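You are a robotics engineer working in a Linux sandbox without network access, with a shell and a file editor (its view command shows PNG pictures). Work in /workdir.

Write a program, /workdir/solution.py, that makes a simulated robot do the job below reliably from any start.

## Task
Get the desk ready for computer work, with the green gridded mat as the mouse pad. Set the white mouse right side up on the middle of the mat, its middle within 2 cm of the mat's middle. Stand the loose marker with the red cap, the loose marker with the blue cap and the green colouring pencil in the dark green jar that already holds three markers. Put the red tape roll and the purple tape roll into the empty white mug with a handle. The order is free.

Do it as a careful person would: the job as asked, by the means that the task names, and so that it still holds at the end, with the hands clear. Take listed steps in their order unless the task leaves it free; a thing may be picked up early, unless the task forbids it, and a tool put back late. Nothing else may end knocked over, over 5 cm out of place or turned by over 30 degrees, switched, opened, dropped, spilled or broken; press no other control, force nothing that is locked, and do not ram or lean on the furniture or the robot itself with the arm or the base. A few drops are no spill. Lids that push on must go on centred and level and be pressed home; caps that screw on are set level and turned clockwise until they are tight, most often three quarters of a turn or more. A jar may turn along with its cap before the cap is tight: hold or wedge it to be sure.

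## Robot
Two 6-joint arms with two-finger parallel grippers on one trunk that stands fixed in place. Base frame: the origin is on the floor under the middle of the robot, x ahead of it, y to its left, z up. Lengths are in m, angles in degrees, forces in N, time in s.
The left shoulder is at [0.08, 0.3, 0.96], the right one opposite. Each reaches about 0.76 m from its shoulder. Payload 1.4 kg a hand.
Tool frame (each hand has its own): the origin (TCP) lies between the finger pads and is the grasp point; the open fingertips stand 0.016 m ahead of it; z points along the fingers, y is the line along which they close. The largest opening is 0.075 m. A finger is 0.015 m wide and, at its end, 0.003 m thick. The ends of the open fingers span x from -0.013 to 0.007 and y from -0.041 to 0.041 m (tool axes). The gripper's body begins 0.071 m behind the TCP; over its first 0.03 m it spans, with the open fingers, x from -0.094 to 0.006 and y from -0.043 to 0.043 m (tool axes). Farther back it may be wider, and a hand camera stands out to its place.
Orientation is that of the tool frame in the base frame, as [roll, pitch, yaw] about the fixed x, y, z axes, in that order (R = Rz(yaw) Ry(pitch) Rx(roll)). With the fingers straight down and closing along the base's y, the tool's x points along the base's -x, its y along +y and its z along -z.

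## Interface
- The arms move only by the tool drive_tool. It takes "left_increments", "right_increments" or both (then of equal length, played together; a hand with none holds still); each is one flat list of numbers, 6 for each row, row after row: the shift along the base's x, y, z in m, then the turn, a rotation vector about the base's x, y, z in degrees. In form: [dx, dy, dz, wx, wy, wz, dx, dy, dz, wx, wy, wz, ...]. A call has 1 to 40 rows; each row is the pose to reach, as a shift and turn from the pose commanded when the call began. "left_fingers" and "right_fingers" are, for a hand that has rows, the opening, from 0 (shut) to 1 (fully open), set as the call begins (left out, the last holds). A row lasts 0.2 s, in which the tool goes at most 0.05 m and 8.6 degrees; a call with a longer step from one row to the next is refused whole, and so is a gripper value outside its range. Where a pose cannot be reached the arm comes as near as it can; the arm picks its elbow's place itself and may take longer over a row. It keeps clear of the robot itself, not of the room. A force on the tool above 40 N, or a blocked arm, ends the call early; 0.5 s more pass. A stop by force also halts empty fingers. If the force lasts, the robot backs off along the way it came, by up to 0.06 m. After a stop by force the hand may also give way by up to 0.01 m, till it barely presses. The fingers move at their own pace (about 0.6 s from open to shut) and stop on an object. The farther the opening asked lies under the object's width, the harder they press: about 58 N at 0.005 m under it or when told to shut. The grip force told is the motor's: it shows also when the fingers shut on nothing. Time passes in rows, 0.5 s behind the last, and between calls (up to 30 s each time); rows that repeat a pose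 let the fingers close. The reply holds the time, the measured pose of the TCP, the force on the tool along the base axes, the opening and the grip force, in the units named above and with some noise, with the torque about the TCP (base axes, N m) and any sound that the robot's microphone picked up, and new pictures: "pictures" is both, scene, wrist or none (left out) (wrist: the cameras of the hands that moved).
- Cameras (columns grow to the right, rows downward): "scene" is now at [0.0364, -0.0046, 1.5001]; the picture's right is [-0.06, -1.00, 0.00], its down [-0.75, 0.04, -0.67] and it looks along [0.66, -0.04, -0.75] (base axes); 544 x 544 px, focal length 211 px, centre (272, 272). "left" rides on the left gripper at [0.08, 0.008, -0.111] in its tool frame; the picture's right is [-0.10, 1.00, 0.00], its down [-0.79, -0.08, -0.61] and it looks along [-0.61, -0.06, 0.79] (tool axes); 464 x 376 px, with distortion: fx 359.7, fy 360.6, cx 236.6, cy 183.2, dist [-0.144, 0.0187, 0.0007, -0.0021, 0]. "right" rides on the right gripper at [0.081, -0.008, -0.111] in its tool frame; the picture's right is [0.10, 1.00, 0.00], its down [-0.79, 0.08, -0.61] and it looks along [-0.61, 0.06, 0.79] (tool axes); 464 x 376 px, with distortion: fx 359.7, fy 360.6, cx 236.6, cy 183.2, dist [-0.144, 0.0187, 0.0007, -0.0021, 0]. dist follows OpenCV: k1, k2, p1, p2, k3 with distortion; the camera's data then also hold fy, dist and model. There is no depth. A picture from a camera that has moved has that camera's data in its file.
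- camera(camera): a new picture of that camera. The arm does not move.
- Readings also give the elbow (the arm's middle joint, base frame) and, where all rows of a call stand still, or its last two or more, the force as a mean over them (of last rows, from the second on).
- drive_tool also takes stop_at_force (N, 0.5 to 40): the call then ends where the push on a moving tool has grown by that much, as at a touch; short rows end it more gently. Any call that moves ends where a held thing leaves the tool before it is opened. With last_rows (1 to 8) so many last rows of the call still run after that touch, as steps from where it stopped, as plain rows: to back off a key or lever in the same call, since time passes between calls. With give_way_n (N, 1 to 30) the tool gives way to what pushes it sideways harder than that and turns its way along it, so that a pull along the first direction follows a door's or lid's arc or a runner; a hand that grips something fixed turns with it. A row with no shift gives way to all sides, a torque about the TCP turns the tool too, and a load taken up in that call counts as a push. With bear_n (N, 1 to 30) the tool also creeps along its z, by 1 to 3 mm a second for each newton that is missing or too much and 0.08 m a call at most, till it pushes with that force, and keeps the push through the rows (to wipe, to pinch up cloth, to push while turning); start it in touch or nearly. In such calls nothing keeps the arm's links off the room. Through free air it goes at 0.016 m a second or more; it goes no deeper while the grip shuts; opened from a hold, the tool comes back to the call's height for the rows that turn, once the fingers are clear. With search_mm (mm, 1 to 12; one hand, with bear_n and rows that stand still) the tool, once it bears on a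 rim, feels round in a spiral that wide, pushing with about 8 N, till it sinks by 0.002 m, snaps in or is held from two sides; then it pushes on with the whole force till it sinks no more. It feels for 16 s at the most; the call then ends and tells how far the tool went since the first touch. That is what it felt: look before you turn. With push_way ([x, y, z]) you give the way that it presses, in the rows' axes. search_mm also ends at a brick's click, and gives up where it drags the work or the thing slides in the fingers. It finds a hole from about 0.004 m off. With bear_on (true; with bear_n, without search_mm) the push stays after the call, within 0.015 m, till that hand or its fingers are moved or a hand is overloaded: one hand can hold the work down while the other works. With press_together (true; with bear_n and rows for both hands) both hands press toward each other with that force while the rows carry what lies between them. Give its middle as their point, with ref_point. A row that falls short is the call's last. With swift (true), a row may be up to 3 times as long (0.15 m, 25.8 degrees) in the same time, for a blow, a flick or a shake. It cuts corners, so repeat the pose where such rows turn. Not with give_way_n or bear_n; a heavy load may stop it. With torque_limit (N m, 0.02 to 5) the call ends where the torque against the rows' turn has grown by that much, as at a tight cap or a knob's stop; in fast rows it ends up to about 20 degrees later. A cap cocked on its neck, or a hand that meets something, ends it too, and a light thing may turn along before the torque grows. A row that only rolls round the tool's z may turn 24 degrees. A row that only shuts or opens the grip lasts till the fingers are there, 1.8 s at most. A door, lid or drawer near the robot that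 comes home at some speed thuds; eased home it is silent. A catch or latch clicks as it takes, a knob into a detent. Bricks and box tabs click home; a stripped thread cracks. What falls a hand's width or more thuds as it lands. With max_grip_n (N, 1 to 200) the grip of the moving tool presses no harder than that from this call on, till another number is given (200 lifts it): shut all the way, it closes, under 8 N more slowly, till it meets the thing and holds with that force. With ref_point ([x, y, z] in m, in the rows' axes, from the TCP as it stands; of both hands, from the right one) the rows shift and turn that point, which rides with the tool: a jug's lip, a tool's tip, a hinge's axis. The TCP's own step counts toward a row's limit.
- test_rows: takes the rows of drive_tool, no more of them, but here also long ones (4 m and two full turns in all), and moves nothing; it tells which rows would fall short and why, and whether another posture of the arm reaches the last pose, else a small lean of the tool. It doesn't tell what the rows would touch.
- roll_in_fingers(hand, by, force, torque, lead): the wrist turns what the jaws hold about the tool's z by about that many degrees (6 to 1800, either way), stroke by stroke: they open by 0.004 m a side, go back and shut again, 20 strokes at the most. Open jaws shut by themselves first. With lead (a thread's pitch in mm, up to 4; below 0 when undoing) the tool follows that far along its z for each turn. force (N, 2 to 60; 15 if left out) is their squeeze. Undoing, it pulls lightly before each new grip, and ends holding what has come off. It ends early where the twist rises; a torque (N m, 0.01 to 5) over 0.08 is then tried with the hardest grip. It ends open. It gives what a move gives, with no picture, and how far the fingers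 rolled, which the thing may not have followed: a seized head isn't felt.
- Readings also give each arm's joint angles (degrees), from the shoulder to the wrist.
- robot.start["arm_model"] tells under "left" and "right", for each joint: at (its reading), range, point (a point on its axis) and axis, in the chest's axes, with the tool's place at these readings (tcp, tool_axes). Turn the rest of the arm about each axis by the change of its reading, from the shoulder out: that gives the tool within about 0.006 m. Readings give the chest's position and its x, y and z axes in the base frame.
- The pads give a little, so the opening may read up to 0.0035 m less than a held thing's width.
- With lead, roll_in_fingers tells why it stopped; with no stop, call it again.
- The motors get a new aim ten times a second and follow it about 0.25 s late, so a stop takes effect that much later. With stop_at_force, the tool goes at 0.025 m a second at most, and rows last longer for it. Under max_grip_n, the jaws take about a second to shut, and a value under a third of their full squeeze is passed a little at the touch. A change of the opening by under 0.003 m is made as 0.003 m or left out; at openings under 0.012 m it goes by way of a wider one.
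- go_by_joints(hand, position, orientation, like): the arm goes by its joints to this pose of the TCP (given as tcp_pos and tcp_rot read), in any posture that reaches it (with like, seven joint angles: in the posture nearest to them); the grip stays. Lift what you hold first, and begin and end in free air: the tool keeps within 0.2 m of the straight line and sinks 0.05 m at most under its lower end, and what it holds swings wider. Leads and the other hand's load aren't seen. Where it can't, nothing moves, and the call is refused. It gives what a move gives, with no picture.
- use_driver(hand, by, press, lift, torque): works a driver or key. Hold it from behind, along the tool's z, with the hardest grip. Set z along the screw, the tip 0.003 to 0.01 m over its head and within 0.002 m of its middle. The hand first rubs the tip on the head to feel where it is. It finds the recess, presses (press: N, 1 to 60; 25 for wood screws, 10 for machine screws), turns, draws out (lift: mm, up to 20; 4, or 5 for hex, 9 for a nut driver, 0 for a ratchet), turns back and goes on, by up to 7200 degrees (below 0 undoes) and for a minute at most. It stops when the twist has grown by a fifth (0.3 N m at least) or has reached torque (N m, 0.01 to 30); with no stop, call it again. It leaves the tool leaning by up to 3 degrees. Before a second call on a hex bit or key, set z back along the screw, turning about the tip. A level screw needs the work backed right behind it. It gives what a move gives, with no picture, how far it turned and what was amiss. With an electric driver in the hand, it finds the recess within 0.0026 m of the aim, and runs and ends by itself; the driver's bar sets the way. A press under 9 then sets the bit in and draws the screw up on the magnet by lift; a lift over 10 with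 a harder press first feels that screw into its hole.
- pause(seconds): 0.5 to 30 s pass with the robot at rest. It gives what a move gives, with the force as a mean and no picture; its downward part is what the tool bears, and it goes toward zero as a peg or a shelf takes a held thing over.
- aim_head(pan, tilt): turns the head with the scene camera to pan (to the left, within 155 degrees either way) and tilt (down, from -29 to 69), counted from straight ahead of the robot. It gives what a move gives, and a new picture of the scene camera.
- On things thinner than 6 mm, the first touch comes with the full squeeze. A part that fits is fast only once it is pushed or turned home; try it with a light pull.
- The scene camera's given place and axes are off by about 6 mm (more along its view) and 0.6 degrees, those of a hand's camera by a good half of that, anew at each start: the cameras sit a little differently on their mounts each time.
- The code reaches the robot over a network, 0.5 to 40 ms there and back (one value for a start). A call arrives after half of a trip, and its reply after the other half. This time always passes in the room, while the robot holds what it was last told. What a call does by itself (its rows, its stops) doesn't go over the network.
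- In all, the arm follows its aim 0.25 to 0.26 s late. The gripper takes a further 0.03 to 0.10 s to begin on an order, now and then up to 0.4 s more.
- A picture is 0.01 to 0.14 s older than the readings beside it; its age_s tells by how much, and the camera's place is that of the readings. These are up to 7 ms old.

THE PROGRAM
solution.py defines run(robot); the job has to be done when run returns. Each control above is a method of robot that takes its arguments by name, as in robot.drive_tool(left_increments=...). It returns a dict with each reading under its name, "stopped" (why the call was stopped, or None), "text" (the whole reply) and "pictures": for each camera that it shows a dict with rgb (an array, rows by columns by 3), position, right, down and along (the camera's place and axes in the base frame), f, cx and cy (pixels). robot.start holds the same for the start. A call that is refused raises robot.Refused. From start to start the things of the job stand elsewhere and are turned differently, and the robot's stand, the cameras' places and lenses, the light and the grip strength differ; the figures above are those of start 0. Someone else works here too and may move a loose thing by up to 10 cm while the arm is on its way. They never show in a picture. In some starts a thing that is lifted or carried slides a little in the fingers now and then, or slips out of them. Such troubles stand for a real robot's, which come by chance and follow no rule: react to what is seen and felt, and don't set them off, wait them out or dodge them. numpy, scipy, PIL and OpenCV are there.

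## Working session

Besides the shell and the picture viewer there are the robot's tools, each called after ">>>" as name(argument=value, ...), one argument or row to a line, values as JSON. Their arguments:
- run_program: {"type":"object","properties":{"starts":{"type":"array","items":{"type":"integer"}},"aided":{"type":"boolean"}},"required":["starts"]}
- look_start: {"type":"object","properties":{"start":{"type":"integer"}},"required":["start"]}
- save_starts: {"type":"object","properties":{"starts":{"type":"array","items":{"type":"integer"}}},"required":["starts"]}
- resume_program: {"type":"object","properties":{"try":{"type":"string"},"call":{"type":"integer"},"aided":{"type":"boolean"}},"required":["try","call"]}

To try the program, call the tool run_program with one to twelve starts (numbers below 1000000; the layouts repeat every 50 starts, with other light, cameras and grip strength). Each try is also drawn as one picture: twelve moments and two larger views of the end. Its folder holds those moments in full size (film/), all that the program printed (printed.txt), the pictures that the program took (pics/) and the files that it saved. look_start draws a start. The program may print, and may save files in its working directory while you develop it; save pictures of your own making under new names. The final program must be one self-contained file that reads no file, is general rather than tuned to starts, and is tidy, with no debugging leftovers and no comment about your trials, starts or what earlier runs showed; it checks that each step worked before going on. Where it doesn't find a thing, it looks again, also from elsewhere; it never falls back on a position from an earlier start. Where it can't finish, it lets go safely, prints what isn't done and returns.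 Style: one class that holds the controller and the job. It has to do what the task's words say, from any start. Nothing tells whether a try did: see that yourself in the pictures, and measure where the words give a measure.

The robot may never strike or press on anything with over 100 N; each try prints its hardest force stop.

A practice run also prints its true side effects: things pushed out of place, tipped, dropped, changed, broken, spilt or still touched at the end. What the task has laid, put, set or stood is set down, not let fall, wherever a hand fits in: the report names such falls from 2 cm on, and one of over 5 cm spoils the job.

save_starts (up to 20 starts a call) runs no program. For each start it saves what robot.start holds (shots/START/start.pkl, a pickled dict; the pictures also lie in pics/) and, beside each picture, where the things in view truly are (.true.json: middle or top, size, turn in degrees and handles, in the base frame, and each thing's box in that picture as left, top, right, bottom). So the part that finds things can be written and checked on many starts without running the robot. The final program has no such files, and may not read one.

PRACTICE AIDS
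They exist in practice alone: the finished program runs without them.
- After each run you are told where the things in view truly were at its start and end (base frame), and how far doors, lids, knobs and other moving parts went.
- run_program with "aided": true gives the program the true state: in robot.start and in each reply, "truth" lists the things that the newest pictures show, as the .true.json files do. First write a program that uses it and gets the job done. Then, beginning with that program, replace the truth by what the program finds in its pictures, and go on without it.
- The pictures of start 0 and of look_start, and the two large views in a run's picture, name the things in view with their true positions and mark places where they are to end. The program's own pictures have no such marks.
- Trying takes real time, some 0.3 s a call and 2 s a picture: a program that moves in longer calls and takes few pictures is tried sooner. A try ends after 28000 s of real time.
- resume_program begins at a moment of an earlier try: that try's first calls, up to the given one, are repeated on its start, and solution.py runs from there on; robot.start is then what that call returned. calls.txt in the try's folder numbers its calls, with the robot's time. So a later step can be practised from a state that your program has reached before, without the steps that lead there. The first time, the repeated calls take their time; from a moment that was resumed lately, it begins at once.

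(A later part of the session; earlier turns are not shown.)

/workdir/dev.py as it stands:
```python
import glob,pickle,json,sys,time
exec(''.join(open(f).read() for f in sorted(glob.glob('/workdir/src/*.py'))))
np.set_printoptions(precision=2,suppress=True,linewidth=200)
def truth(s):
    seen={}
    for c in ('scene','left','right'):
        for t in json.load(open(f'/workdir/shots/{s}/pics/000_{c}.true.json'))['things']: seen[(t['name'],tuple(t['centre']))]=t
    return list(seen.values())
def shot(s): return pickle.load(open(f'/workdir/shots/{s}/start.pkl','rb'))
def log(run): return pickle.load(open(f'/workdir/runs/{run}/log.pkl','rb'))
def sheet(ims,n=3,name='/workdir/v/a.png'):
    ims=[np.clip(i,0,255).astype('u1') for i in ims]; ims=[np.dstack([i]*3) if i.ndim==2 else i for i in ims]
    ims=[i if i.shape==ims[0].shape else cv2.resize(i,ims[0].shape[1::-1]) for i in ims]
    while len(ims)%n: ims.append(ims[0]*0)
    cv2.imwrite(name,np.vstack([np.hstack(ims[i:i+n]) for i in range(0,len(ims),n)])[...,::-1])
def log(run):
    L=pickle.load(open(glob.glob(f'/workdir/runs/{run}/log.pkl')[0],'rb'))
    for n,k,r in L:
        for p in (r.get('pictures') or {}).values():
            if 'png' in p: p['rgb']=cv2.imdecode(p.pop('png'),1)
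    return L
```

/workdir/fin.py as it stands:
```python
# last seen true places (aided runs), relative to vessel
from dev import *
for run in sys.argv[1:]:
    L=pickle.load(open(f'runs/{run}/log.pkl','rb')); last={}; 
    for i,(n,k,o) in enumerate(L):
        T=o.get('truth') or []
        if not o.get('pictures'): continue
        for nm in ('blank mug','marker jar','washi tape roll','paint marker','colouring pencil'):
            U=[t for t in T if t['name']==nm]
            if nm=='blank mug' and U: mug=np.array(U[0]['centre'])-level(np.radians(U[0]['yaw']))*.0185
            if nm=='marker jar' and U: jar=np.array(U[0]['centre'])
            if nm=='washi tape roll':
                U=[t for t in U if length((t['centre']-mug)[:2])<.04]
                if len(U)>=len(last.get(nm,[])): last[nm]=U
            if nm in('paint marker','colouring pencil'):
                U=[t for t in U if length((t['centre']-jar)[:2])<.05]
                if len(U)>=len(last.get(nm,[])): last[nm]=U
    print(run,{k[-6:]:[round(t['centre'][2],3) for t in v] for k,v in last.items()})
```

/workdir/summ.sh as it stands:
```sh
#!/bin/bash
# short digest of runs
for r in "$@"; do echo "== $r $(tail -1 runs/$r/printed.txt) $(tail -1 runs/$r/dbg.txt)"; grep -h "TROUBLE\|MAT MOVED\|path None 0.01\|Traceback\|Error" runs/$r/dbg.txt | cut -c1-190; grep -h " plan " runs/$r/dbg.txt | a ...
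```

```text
truly, at the end (base frame, m): wireless mouse middle [0.476, 0.041, 0.768], turned -89.0 degrees; craft mat middle [0.48, 0.04, 0.751], turned 90.0 degrees; marker jar middle [0.627, 0.094, 0.8], turned -97.0 degrees; paint marker middle [0.625, 0.093, 0.824], turned -149.0 degrees; colouring pencil middle [0.605, 0.087, 0.833], turned 33.0 degrees; blank mug middle [0.56, -0.175, 0.797], turned -92.0 degrees; printer copy key middle [0.345, -0.355, 0.868], slid to -0.0 (shut 0.0, open 0.002); printer test page key middle [0.385, -0.355, 0.868], slid to -0.0 (shut 0.0, open 0.002); printer lid middle [0.431, -0.558, 0.875], turned to -0.0 degrees (shut 0.0, open 85.0); printer ink door middle [0.32, -0.36, 0.795], turned to 0.0 degrees (shut 0.0, open 70.0); printer middle [0.472, -0.525, 0.835], turned -90.0 degrees; keyboard space key middle [0.39, 0.505, 0.763], slid to -0.0 (shut 0.0, open 0.002); keyboard v key middle [0.413, 0.529, 0.763], slid to -0.0 (shut 0.0, open 0.002); keyboard c key middle [0.413, 0.556, 0.763], slid to -0.0 (shut 0.0, open 0.002); keyboard b key middle [0.413, 0.503, 0.763], slid to -0.0 (shut 0.0, open 0.002); keyboard x key middle [0.413, 0.582, 0.763], slid to -0.0 (shut 0.0, open 0.002)
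truly, parts that move: printer copy key slides from 0 (shut) to 2 (open) mm: -0 at the start, -0 to -0 on the way, -0 at the end; printer test page key slides from 0 (shut) to 2 (open) mm: -0 at the start, -0 to -0 on the way, -0 at the end; printer ink door turns from 0 (shut) to 70 (open) degrees: 0 at the start, 0 to 0 on the way, 0 at the end; keyboard enter key slides from 0 (shut) to 2 (open) mm: -0 at the start, -0 to -0 on the way, -0 at the end; keyboard delete key slides from 0 (shut) to 2 (open) mm: -0 at the start, -0 to -0 on the way, -0 at the end; keyboard p key slides from 0 (shut) to 2 (open) mm: -0 at the start, -0 to -0 on the way, -0 at the end; keyboard l key slides from 0 (shut) to 2 (open) mm: -0 at the start, -0 to -0 on the way, -0 at the end; printer lid turns from 0 (shut) to 85 (open) degrees: -0 at the start, -0 to -0 on the way, -0 at the end
Trouble: the marker with the blue cap is not where it was seen.
The desk is ready.

start 112: the program ran to its end; ended at 581 s after 326 calls; force stops 0; side effects: none; picture: runs/017_start112/film.png
truly, at the start (base frame, m): wireless mouse middle [0.385, 0.256, 0.766], turned -85.0 degrees; craft mat middle [0.48, 0.09, 0.751], turned 90.0 degrees; paint marker middle [0.364, -0.127, 0.756], turned -90.0 degrees; marker jar middle [0.672, 0.23, 0.8], turned 166.0 degrees; paint marker middle [0.473, -0.164, 0.756], turned -113.0 degrees; colouring pencil middle [0.398, -0.154, 0.753], turned 91.0 degrees; washi tape roll middle [0.42, 0.0, 0.759], turned 90.0 degrees; blank mug middle [0.56, -0.081, 0.797], turned 90.0 degrees; washi tape roll middle [0.542, 0.264, 0.757], turned 78.0 degrees; printer test page key middle [0.385, -0.305, 0.868], slid to -0.0 (shut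 0.0, open 0.002); printer copy key middle [0.345, -0.305, 0.868], slid to -0.0 (shut 0.0, open 0.002); printer ink door middle [0.32, -0.31, 0.795], turned to 0.0 degrees (shut 0.0, open 70.0); keyboard enter key middle [0.437, 0.39, 0.763], slid to -0.0 (shut 0.0, open 0.002); keyboard delete key middle [0.484, 0.385, 0.763], slid to -0.0 (shut 0.0, open 0.002); keyboard p key middle [0.46, 0.436, 0.763], slid to -0.0 (shut 0.0, open 0.002); keyboard l key middle [0.437, 0.455, 0.763], slid to -0.0 (shut 0.0, open 0.002)
truly, at the end (base frame, m): wireless mouse middle [0.481, 0.091, 0.768], turned -90.0 degrees; craft mat middle [0.48, 0.09, 0.751], turned 90.0 degrees; paint marker middle [0.672, 0.25, 0.821], turned 22.0 degrees; marker jar middle [0.672, 0.23, 0.8], turned 166.0 degrees; paint marker middle [0.651, 0.22, 0.824], turned -160.0 degrees; colouring pencil middle [0.644, 0.23, 0.833], turned -5.0 degrees; blank mug middle [0.561, -0.081, 0.797], turned 90.0 degrees; washi tape roll middle [0.57, -0.108, 0.775], turned 29.0 degrees; printer lid middle [0.431, -0.508, 0.875], turned to -0.0 degrees (shut 0.0, open 85.0); printer copy key middle [0.345, -0.305, 0.868], slid to -0.0 (shut 0.0, open 0.002); printer test page key middle [0.385, -0.305, 0.868], slid to -0.0 (shut 0.0, open 0.002); printer middle [0.472, -0.475, 0.835], turned -90.0 degrees; printer ink door middle [0.32, -0.31, 0.795], turned to 0.0 degrees (shut 0.0, open 70.0); keyboard space key middle [0.39, 0.555, 0.763], slid to -0.0 (shut 0.0, open 0.002); keyboard v key middle [0.413, 0.579, 0.763], slid to -0.0 (shut 0.0, open 0.002); keyboard c key middle [0.413, 0.606, 0.763], slid to -0.0 (shut 0.0, open 0.002)
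truly, parts that move: printer test page key slides from 0 (shut) to 2 (open) mm: -0 at the start, -0 to -0 on the way, -0 at the end; printer copy key slides from 0 (shut) to 2 (open) mm: -0 at the start, -0 to -0 on the way, -0 at the end; printer ink door turns from 0 (shut) to 70 (open) degrees: 0 at the start, 0 to 0 on the way, 0 at the end; keyboard enter key slides from 0 (shut) to 2 (open) mm: -0 at the start, -0 to -0 on the way, -0 at the end; keyboard delete key slides from 0 (shut) to 2 (open) mm: -0 at the start, -0 to -0 on the way, -0 at the end; keyboard p key slides from 0 (shut) to 2 (open) mm: -0 at the start, -0 to -0 on the way, -0 at the end; keyboard l key slides from 0 (shut) to 2 (open) mm: -0 at the start, -0 to -0 on the way, -0 at the end; printer lid turns from 0 (shut) to 85 (open) degrees: -0 at the start, -0 to -0 on the way, -0 at the end
The desk is ready.

start 115: the program ran to its end; ended at 514 s after 290 calls; force stops 0; side effects: none; picture: runs/017_start115/film.png
truly, at the start (base frame, m): wireless mouse middle [0.5, 0.229, 0.766], turned -85.0 degrees; craft mat middle [0.489, 0.046, 0.751], turned 1.0 degrees; paint marker middle [0.418, -0.132, 0.756], turned 99.0 degrees; marker jar middle [0.707, 0.123, 0.8], turned -14.0 degrees; paint marker middle [0.48, -0.216, 0.756], turned 81.0 degrees; colouring pencil middle [0.517, -0.151, 0.753], turned -91.0 degrees; washi tape roll middle [0.398, 0.105, 0.759], turned 1.0 degrees; blank mug middle [0.61, -0.131, 0.797], turned 90.0 degrees; washi tape roll middle [0.662, 0.252, 0.757], turned 34.0 degrees; printer copy key middle [0.395, -0.355, 0.868], slid to -0.0 (shut 0.0, open 0.002); printer ink door middle [0.37, -0.36, 0.795], turned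 to 0.0 degrees (shut 0.0, open 70.0); keyboard enter key middle [0.487, 0.34, 0.763], slid to -0.0 (shut 0.0, open 0.002); keyboard l key middle [0.487, 0.405, 0.763], slid to -0.0 (shut 0.0, open 0.002); keyboard delete key middle [0.534, 0.335, 0.763], slid to -0.0 (shut 0.0, open 0.002); keyboard p key middle [0.51, 0.386, 0.763], slid to -0.0 (shut 0.0, open 0.002); keyboard k key middle [0.487, 0.431, 0.763], slid to -0.0 (shut 0.0, open 0.002)
truly, at the end (base frame, m): wireless mouse middle [0.487, 0.045, 0.768], turned -90.0 degrees; craft mat middle [0.489, 0.046, 0.751], turned 1.0 degrees; marker jar middle [0.707, 0.123, 0.8], turned -14.0 degrees; paint marker middle [0.709, 0.135, 0.821], turned 23.0 degrees; colouring pencil middle [0.713, 0.124, 0.829], turned -152.0 degrees; blank mug middle [0.612, -0.132, 0.797], turned 92.0 degrees; washi tape roll middle [0.625, -0.154, 0.778], turned -170.0 degrees; printer copy key middle [0.395, -0.355, 0.868], slid to -0.0 (shut 0.0, open 0.002); printer test page key middle [0.435, -0.355, 0.868], slid to -0.0 (shut 0.0, open 0.002); printer ink door middle [0.37, -0.36, 0.795], turned to 0.0 degrees (shut 0.0, open 70.0); printer lid middle [0.481, -0.558, 0.875], turned to -0.0 degrees (shut 0.0, open 85.0); keyboard space key middle [0.44, 0.505, 0.763], slid to -0.0 (shut 0.0, open 0.002); printer middle [0.522, -0.525, 0.835], turned -90.0 degrees; keyboard v key middle [0.463, 0.529, 0.763], slid to -0.0 (shut 0.0, open 0.002); keyboard b key middle [0.463, 0.503, 0.763], slid to -0.0 (shut 0.0, open 0.002); keyboard c key middle [0.463, 0.556, 0.763], slid to -0.0 (shut 0.0, open 0.002)
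truly, parts that move: printer copy key slides from 0 (shut) to 2 (open) mm: -0 at the start, -0 to -0 on the way, -0 at the end; printer ink door turns from 0 (shut) to 70 (open) degrees: 0 at the start, 0 to 0 on the way, 0 at the end; keyboard enter key slides from 0 (shut) to 2 (open) mm: -0 at the start, -0 to -0 on the way, -0 at the end; keyboard l key slides from 0 (shut) to 2 (open) mm: -0 at the start, -0 to -0 on the way, -0 at the end; keyboard delete key slides from 0 (shut) to 2 (open) mm: -0 at the start, -0 to -0 on the way, -0 at the end; keyboard p key slides from 0 (shut) to 2 (open) mm: -0 at the start, -0 to -0 on the way, -0 at the end; keyboard k key slides from 0 (shut) to 2 (open) mm: -0 at the start, -0 to -0 on the way, -0 at the end; printer lid turns from 0 (shut) to 85 (open) degrees: -0 at the start, -0 to -0 on the way, -0 at the end
The desk is ready.

start 116: the program ran to its end; ended at 453 s after 250 calls; force stops 0; side effects: none; picture: runs/017_start116/film.png
truly, at the start (base frame, m): wireless mouse middle [0.394, 0.224, 0.766], turned -85.0 degrees; craft mat middle [0.444, 0.061, 0.751], turned -174.0 degrees; paint marker middle [0.38, -0.18, 0.756], turned 90.0 degrees; marker jar middle [0.66, 0.107, 0.8], turned 179.0 degrees; paint marker middle [0.419, -0.143, 0.756], turned -82.0 degrees; colouring pencil middle [0.48, -0.179, 0.753], turned 90.0 degrees; washi tape roll middle [0.54, 0.01, 0.759], turned -174.0 degrees; blank mug middle [0.553, -0.157, 0.797], turned -77.0 degrees; washi tape roll middle [0.594, 0.262, 0.757], turned -24.0 degrees; printer copy key middle [0.345, -0.355, 0.868], slid to -0.0 (shut 0.0, open 0.002); printer test page key middle [0.385, -0.355, 0.868],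 slid to -0.0 (shut 0.0, open 0.002); printer ink door middle [0.32, -0.36, 0.795], turned to 0.0 degrees (shut 0.0, open 70.0); keyboard enter key middle [0.437, 0.34, 0.763], slid to -0.0 (shut 0.0, open 0.002); keyboard delete key middle [0.484, 0.335, 0.763], slid to -0.0 (shut 0.0, open 0.002); keyboard p key middle [0.46, 0.386, 0.763], slid to -0.0 (shut 0.0, open 0.002); keyboard l key middle [0.437, 0.405, 0.763], slid to -0.0 (shut 0.0, open 0.002)
truly, at the end (base frame, m): wireless mouse middle [0.443, 0.062, 0.768], turned -90.0 degrees; craft mat middle [0.444, 0.061, 0.751], turned -174.0 degrees; paint marker middle [0.658, 0.11, 0.824], turned -45.0 degrees; marker jar middle [0.66, 0.107, 0.8], turned 179.0 degrees; colouring pencil middle [0.64, 0.098, 0.833], turned 124.0 degrees; blank mug middle [0.553, -0.156, 0.797], turned -79.0 degrees; washi tape roll middle [0.549, -0.136, 0.778], turned 2.0 degrees; printer copy key middle [0.345, -0.355, 0.868], slid to -0.0 (shut 0.0, open 0.002); printer test page key middle [0.385, -0.355, 0.868], slid to -0.0 (shut 0.0, open 0.002); printer lid middle [0.431, -0.558, 0.875], turned to -0.0 degrees (shut 0.0, open 85.0); printer ink door middle [0.32, -0.36, 0.795], turned to 0.0 degrees (shut 0.0, open 70.0); printer middle [0.472, -0.525, 0.835], turned -90.0 degrees; keyboard space key middle [0.39, 0.505, 0.763], slid to -0.0 (shut 0.0, open 0.002); keyboard c key middle [0.413, 0.556, 0.763], slid to -0.0 (shut 0.0, open 0.002); keyboard v key middle [0.413, 0.529, 0.763], slid to -0.0 (shut 0.0, open 0.002); keyboard x key middle [0.413, 0.582, 0.763], slid to -0.0 (shut 0.0, open 0.002)
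truly, parts that move: printer copy key slides from 0 (shut) to 2 (open) mm: -0 at the start, -0 to -0 on the way, -0 at the end; printer test page key slides from 0 (shut) to 2 (open) mm: -0 at the start, -0 to -0 on the way, -0 at the end; printer ink door turns from 0 (shut) to 70 (open) degrees: 0 at the start, 0 to 0 on the way, 0 at the end; keyboard enter key slides from 0 (shut) to 2 (open) mm: -0 at the start, -0 to -0 on the way, -0 at the end; keyboard delete key slides from 0 (shut) to 2 (open) mm: -0 at the start, -0 to -0 on the way, -0 at the end; keyboard p key slides from 0 (shut) to 2 (open) mm: -0 at the start, -0 to -0 on the way, -0 at the end; keyboard l key slides from 0 (shut) to 2 (open) mm: -0 at the start, -0 to -0 on the way, -0 at the end; printer lid turns from 0 (shut) to 85 (open) degrees: -0 at the start, -0 to -0 on the way, -0 at the end
The desk is ready.

start 121: the program ran to its end; ended at 455 s after 256 calls; force stops 0; side effects: none; picture: runs/017_start121/film.png
truly, at the start (base frame, m): wireless mouse middle [0.51, 0.221, 0.766], turned -85.0 degrees; craft mat middle [0.48, 0.04, 0.751], turned 90.0 degrees; paint marker middle [0.367, -0.173, 0.756], turned 103.0 degrees; marker jar middle [0.664, 0.09, 0.8], turned -18.0 degrees; paint marker middle [0.43, -0.18, 0.756], turned 90.0 degrees; colouring pencil middle [0.476, -0.207, 0.753], turned 73.0 degrees; washi tape roll middle [0.42, -0.05, 0.759], turned 90.0 degrees; blank mug middle [0.56, -0.131, 0.797], turned 90.0 degrees; washi tape roll middle [0.626, 0.269, 0.757], turned -74.0 degrees; printer copy key middle [0.345, -0.355, 0.868], slid to -0.0 (shut 0.0, open 0.002); printer test page key middle [0.385, -0.355, 0.868],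 slid to -0.0 (shut 0.0, open 0.002); printer ink door middle [0.32, -0.36, 0.795], turned to 0.0 degrees (shut 0.0, open 70.0); keyboard enter key middle [0.437, 0.34, 0.763], slid to -0.0 (shut 0.0, open 0.002); keyboard delete key middle [0.484, 0.335, 0.763], slid to -0.0 (shut 0.0, open 0.002); keyboard p key middle [0.46, 0.386, 0.763], slid to -0.0 (shut 0.0, open 0.002); keyboard l key middle [0.437, 0.405, 0.763], slid to -0.0 (shut 0.0, open 0.002)
truly, at the end (base frame, m): wireless mouse middle [0.478, 0.042, 0.768], turned -89.0 degrees; craft mat middle [0.48, 0.04, 0.751], turned 90.0 degrees; paint marker middle [0.678, 0.1, 0.822], turned 23.0 degrees; marker jar middle [0.664, 0.09, 0.8], turned -18.0 degrees; paint marker middle [0.652, 0.079, 0.824], turned -124.0 degrees; colouring pencil middle [0.643, 0.086, 0.833], turned 34.0 degrees; blank mug middle [0.566, -0.191, 0.797], turned 89.0 degrees; printer copy key middle [0.345, -0.355, 0.868], slid to -0.0 (shut 0.0, open 0.002); printer test page key middle [0.385, -0.355, 0.868], slid to -0.0 (shut 0.0, open 0.002); printer lid middle [0.431, -0.558, 0.875], turned to -0.0 degrees (shut 0.0, open 85.0); printer ink door middle [0.32, -0.36, 0.795], turned to 0.0 degrees (shut 0.0, open 70.0); printer middle [0.472, -0.525, 0.835], turned -90.0 degrees; keyboard space key middle [0.39, 0.505, 0.763], slid to -0.0 (shut 0.0, open 0.002); keyboard v key middle [0.413, 0.529, 0.763], slid to -0.0 (shut 0.0, open 0.002); keyboard b key middle [0.413, 0.503, 0.763], slid to -0.0 (shut 0.0, open 0.002); keyboard c key middle [0.413, 0.556, 0.763], slid to -0.0 (shut 0.0, open 0.002)
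truly, parts that move: printer copy key slides from 0 (shut) to 2 (open) mm: -0 at the start, -0 to -0 on the way, -0 at the end; printer test page key slides from 0 (shut) to 2 (open) mm: -0 at the start, -0 to -0 on the way, -0 at the end; printer ink door turns from 0 (shut) to 70 (open) degrees: 0 at the start, 0 to 0 on the way, 0 at the end; keyboard enter key slides from 0 (shut) to 2 (open) mm: -0 at the start, -0 to -0 on the way, -0 at the end; keyboard delete key slides from 0 (shut) to 2 (open) mm: -0 at the start, -0 to -0 on the way, -0 at the end; keyboard p key slides from 0 (shut) to 2 (open) mm: -0 at the start, -0 to -0 on the way, -0 at the end; keyboard l key slides from 0 (shut) to 2 (open) mm: -0 at the start, -0 to -0 on the way, -0 at the end; printer lid turns from 0 (shut) to 85 (open) degrees: -0 at the start, -0 to -0 on the way, -0 at the end
The desk is ready.

start 132: the program ran to its end; ended at 450 s after 260 calls; force stops 0; side effects: none; picture: runs/017_start132/film.png
truly, at the start (base frame, m): wireless mouse middle [0.388, 0.235, 0.766], turned -85.0 degrees; craft mat middle [0.48, 0.04, 0.751], turned 90.0 degrees; paint marker middle [0.37, -0.175, 0.756], turned 104.0 degrees; marker jar middle [0.663, 0.124, 0.8], turned 11.0 degrees; paint marker middle [0.427, -0.171, 0.756], turned -98.0 degrees; colouring pencil middle [0.48, -0.179, 0.753], turned 90.0 degrees; washi tape roll middle [0.42, -0.05, 0.759], turned 90.0 degrees; blank mug middle [0.56, -0.131, 0.797], turned 90.0 degrees; washi tape roll middle [0.526, 0.206, 0.757], turned 55.0 degrees; printer copy key middle [0.345, -0.355, 0.868], slid to -0.0 (shut 0.0, open 0.002); printer test page key middle [0.385, -0.355, 0.868],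 slid to -0.0 (shut 0.0, open 0.002); printer ink door middle [0.32, -0.36, 0.795], turned to 0.0 degrees (shut 0.0, open 70.0); keyboard enter key middle [0.437, 0.34, 0.763], slid to -0.0 (shut 0.0, open 0.002); keyboard delete key middle [0.484, 0.335, 0.763], slid to -0.0 (shut 0.0, open 0.002); keyboard p key middle [0.46, 0.386, 0.763], slid to -0.0 (shut 0.0, open 0.002); keyboard l key middle [0.437, 0.405, 0.763], slid to -0.0 (shut 0.0, open 0.002)
truly, at the end (base frame, m): wireless mouse middle [0.484, 0.04, 0.768], turned -90.0 degrees; craft mat middle [0.48, 0.04, 0.751], turned 90.0 degrees; paint marker middle [0.643, 0.135, 0.824], turned -178.0 degrees; marker jar middle [0.663, 0.124, 0.8], turned 11.0 degrees; paint marker middle [0.654, 0.121, 0.824], turned -125.0 degrees; colouring pencil middle [0.647, 0.114, 0.833], turned 34.0 degrees; blank mug middle [0.561, -0.133, 0.797], turned 91.0 degrees; printer copy key middle [0.345, -0.355, 0.868], slid to -0.0 (shut 0.0, open 0.002); printer test page key middle [0.385, -0.355, 0.868], slid to -0.0 (shut 0.0, open 0.002); printer lid middle [0.431, -0.558, 0.875], turned to -0.0 degrees (shut 0.0, open 85.0); printer ink door middle [0.32, -0.36, 0.795], turned to 0.0 degrees (shut 0.0, open 70.0); printer middle [0.472, -0.525, 0.835], turned -90.0 degrees; keyboard space key middle [0.39, 0.505, 0.763], slid to -0.0 (shut 0.0, open 0.002); keyboard v key middle [0.413, 0.529, 0.763], slid to -0.0 (shut 0.0, open 0.002); keyboard c key middle [0.413, 0.556, 0.763], slid to -0.0 (shut 0.0, open 0.002); keyboard b key middle [0.413, 0.503, 0.763], slid to -0.0 (shut 0.0, open 0.002)
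truly, parts that move: printer copy key slides from 0 (shut) to 2 (open) mm: -0 at the start, -0 to -0 on the way, -0 at the end; printer test page key slides from 0 (shut) to 2 (open) mm: -0 at the start, -0 to -0 on the way, -0 at the end; printer ink door turns from 0 (shut) to 70 (open) degrees: 0 at the start, 0 to 0 on the way, 0 at the end; keyboard enter key slides from 0 (shut) to 2 (open) mm: -0 at the start, -0 to -0 on the way, -0 at the end; keyboard delete key slides from 0 (shut) to 2 (open) mm: -0 at the start, -0 to -0 on the way, -0 at the end; keyboard p key slides from 0 (shut) to 2 (open) mm: -0 at the start, -0 to -0 on the way, -0 at the end; keyboard l key slides from 0 (shut) to 2 (open) mm: -0 at the start, -0 to -0 on the way, -0 at the end; printer lid turns from 0 (shut) to 85 (open) degrees: -0 at the start, -0 to -0 on the way, -0 at the end
Trouble: stopped in row 8 (right hand): the held thing left the tool; the commanded pose is now the measured one.
The desk is ready.
```

```bash
cd /workdir; R=$(ls runs | grep ^017 | grep -v 209); python3 fin.py $R | cut -c1-130; ./summ.sh $R | grep "TROUBLE\|left$" | cut -c1-120; grep -i "jar\|plan \|lined\|left the" runs/017_start209/dbg.txt | grep -v reply | cut -c1-115 | head -42
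```

```text
017_start101 {'e roll': [0.763, 0.778], 'marker': [0.819, 0.824, 0.821, 0.82, 0.821], 'pencil': [0.833]}
017_start103 {'e roll': [0.763, 0.778], 'marker': [0.824, 0.824, 0.824, 0.824, 0.824], 'pencil': [0.833]}
017_start105 {'e roll': [0.763, 0.778], 'marker': [0.821, 0.821, 0.824, 0.823, 0.824], 'pencil': [0.833]}
017_start106 {'e roll': [0.763, 0.778], 'marker': [0.823, 0.823, 0.824, 0.824, 0.824], 'pencil': [0.831]}
017_start108 {'e roll': [0.763, 0.875], 'marker': [0.824, 0.824, 0.824, 0.824, 0.824], 'pencil': [0.833]}
017_start110 {'e roll': [0.763, 0.778], 'marker': [0.824, 0.824, 0.824, 0.822, 0.824], 'pencil': [0.833]}
017_start112 {'e roll': [0.763, 0.879], 'marker': [0.821, 0.824, 0.824, 0.822, 0.824], 'pencil': [0.833]}
017_start115 {'e roll': [0.763, 0.778], 'marker': [0.822, 0.821, 0.824, 0.824, 0.823], 'pencil': [0.829]}
017_start116 {'e roll': [0.763, 0.778], 'marker': [0.824, 0.824, 0.824, 0.824, 0.824], 'pencil': [0.833]}
017_start121 {'e roll': [0.763, 0.778], 'marker': [0.822, 0.824, 0.824, 0.824, 0.824], 'pencil': [0.833]}
017_start132 {'e roll': [0.763, 0.778], 'marker': [0.824, 0.824, 0.824, 0.824, 0.823], 'pencil': [0.833]}
[91] TROUBLE the purple tape roll is not properly in the hand ['put_away', 'pick', 'check_hold']
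-3 1 14 16 7 left
1 1 2 4 7 left
4 3 16 -1 12 left
2 0 17 19 9 left
-2 0 2 4 10 left
[174] TROUBLE the marker with the blue cap is not where it was seen ['put_away', 'reach_for', 'measure']
2 2 4 0 10 left
3 -1 1 6 15 left
2 3 15 6 16 left
1 3 7 2 9 left
1 4 10 4 7 left
[127] TROUBLE stopped in row 8 (right hand): the held thing left the tool; the commanded pose is now the measured one ['
4 1 3 19 10 left
[12]    desk rk green jar 0.77 [320 516] 0 err [0 3 0]
[51]    near rk green jar 0.51 shift [-1 -6  0] 0.0deg err [-1 -3  0]
[55]  plan red tape roll left cost 6.3 relay None 3s z [ 0.21  0.37 -0.91]
[69]   lined up cost 7.1 [474 257 814] [ 0.14 -0.27 -0.95] hold [ -3 -19  17] err [0 0 1]
[84]  plan purple tape roll left cost 5.2 relay None 1s z [ 0.26  0.72 -0.64]
[86]  plan purple tape roll left cost 7.9 relay None 2s z [ 0.49  0.41 -0.77]
[105]   lined up cost 0.6 [462 243 818] [ 0.17 -0.49 -0.85] hold [11 19 21] err [-2  0 -3]
[119]  plan marker with the red cap left cost 0.8 relay None 0s z [-0.11  0.13 -0.98]
[122]  plan marker with the red cap left cost 0.9 relay None 0s z [-0.11  0.13 -0.98]
[132]   lined up cost 0.8 [307 479 881] [ 0.35  0.92 -0.17] hold [55  0 24] err [ 0  0 -1]
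[146]    near rk green jar 0.47 shift [1 5 0] 0.0deg err [0 2 0]
[148]  plan marker with the blue cap left cost 4.8 relay left 1s z [ 0.06 -0.06 -1.  ]
[171]  plan marker with the blue cap left cost 1.1 relay None 0s z [-0.15  0.09 -0.98]
[180] TROUBLE stopped in row 9 (left hand): the held thing left the tool; the commanded pose is now the measured on
[183]  plan marker with the blue cap left cost 7.3 relay left 1s z [ 0.34  0.   -0.94]
[203]  plan marker with the blue cap left cost 1.3 relay None 0s z [ 0.29  0.3  -0.91]
[217]   lined up cost 0.2 [298 485 882] [ 0.52  0.74 -0.42] hold [47  0 41] err [-1  0 -2]
[231]    near rk green jar 0.35 shift [4 5 0] 0.0deg err [3 6 0]
[231] TROUBLE the dark green jar is not where it was seen ['put_away', 'shows_in_vessel', '<genexpr>', 'inspect', '
[233]    desk rk green jar 0.61 [319 516] 0 err [-1  3  0]
[234]    desk rk green jar 0.64 [318 516] 0 err [-2  3  0]
[236]    near rk green jar 0.36 shift [5 0 0] 0.0deg err [3 3 0]
[236] TROUBLE the dark green jar is not where it was seen ['put_away', 'inspect', 'measure']
[238]    desk rk green jar 0.59 [318 517] 0 err [-2  4  0]
[239]    desk rk green jar 0.66 [319 517] 0 err [-1  4  0]
[241]    near rk green jar 0.36 shift [6 2 0] 0.0deg err [4 6 0]
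[241] TROUBLE the dark green jar is not where it was seen ['put_away', 'inspect', 'measure']
[243]    desk rk green jar 0.60 [325 511] 0 err [ 5 -2  0]
[244]    desk rk green jar 0.64 [319 516] 0 err [-1  3  0]
[246]    near rk green jar 0.32 shift [6 2 0] 0.0deg err [4 6 0]
[246] TROUBLE the dark green jar is not where it was seen ['put_away', 'inspect', 'measure']
[248]    desk rk green jar 0.61 [325 510] 0 err [ 5 -3  0]
[249]    desk rk green jar 0.63 [320 517] 0 err [0 4 0]
[250]    desk rk green jar 0.65 [321 515] 0 err [1 2 0]
[252]    near rk green jar 0.32 shift [4 2 0] 0.0deg err [5 4 0]
[252] TROUBLE the dark green jar is not where it was seen ['put_away', 'inspect', 'measure']
[254]    desk rk green jar 0.62 [325 510] 0 err [ 5 -3  0]
[255]    desk rk green jar 0.61 [321 515] 0 err [1 2 0]
[256]    desk rk green jar 0.62 [320 515] 0 err [0 2 0]
[257]    desk rk green jar 0.62 [325 510] 0 err [ 5 -3  0]
[258]    desk rk green jar 0.65 [320 517] 0 err [0 4 0]
[260]    near rk green jar 0.34 shift [3 0 0] 0.0deg err [3 4 0]
```

```bash
cd /workdir && ls && wc -l src/*.py && ls runs | tail -30
```

```text
D.pkl
V.pkl
__pycache__
an2.py
an3.py
an4.py
an5.py
an6.py
an7.py
an8.py
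an9.py
build.sh
cs.py
cs2.py
cs3.py
dev.py
e1.py
e2.py
e3.py
e4.py
e5.py
e6.py
e7.py
e8.py
e9.py
ed.py
ed1.py
ed2.py
ed3.py
ed4.py
ed5.py
ed6.py
empty.py
f1.py
f2.py
f3.py
f4.py
f5.py
f6.py
f7.py
f7j.py
f8.py
f8j.py
fin.py
g1.py
g2.py
g3.py
g4.py
g5.py
g6.py
g7.py
g8.py
g9.py
h1.py
h10.py
h2.py
h3.py
h4.py
h5.py
h6.py
h7.py
h8.py
h9.py
harness.py
kin.py
mkstate.py
mont.py
p1.py
p2.py
p3.py
p4.py
p5.py
pics
reach.py
rm.py
rp.py
runs
sag.pkl
sag.py
sag2.py
sag3.py
shots
solution.py
src
src_v1
src_v2
src_v3
src_v4
src_v5
src_v6
start0
state_blob.py
summ.sh
t1.py
t2.py
t3.py
t4.py
tab.py
tab2.py
tab3.py
tworld.py
v
v1.py
v2.py
v3.py
vis.py
x1.py
x2.py
x3.py
  255 src/a_geometry.py
  180 src/b_calibration.py
  114 src/c_space.py
  258 src/d_grasps.py
  252 src/e_finding.py
  157 src/m_job_motion.py
   77 src/n_job_calibration.py
  109 src/o_job_looking.py
  300 src/p_job_handling.py
 1702 total
015_start77
015_start78
015_start79
015_start80
015_start81
015_start83
015_start84
015_start85
016_start104
016_start109
016_start113
016_start118
016_start122
016_start123
016_start126
016_start129
016_start131
016_start159
017_start101
017_start103
017_start105
017_start106
017_start108
017_start110
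017_start112
017_start115
017_start116
017_start121
017_start132
017_start209
```

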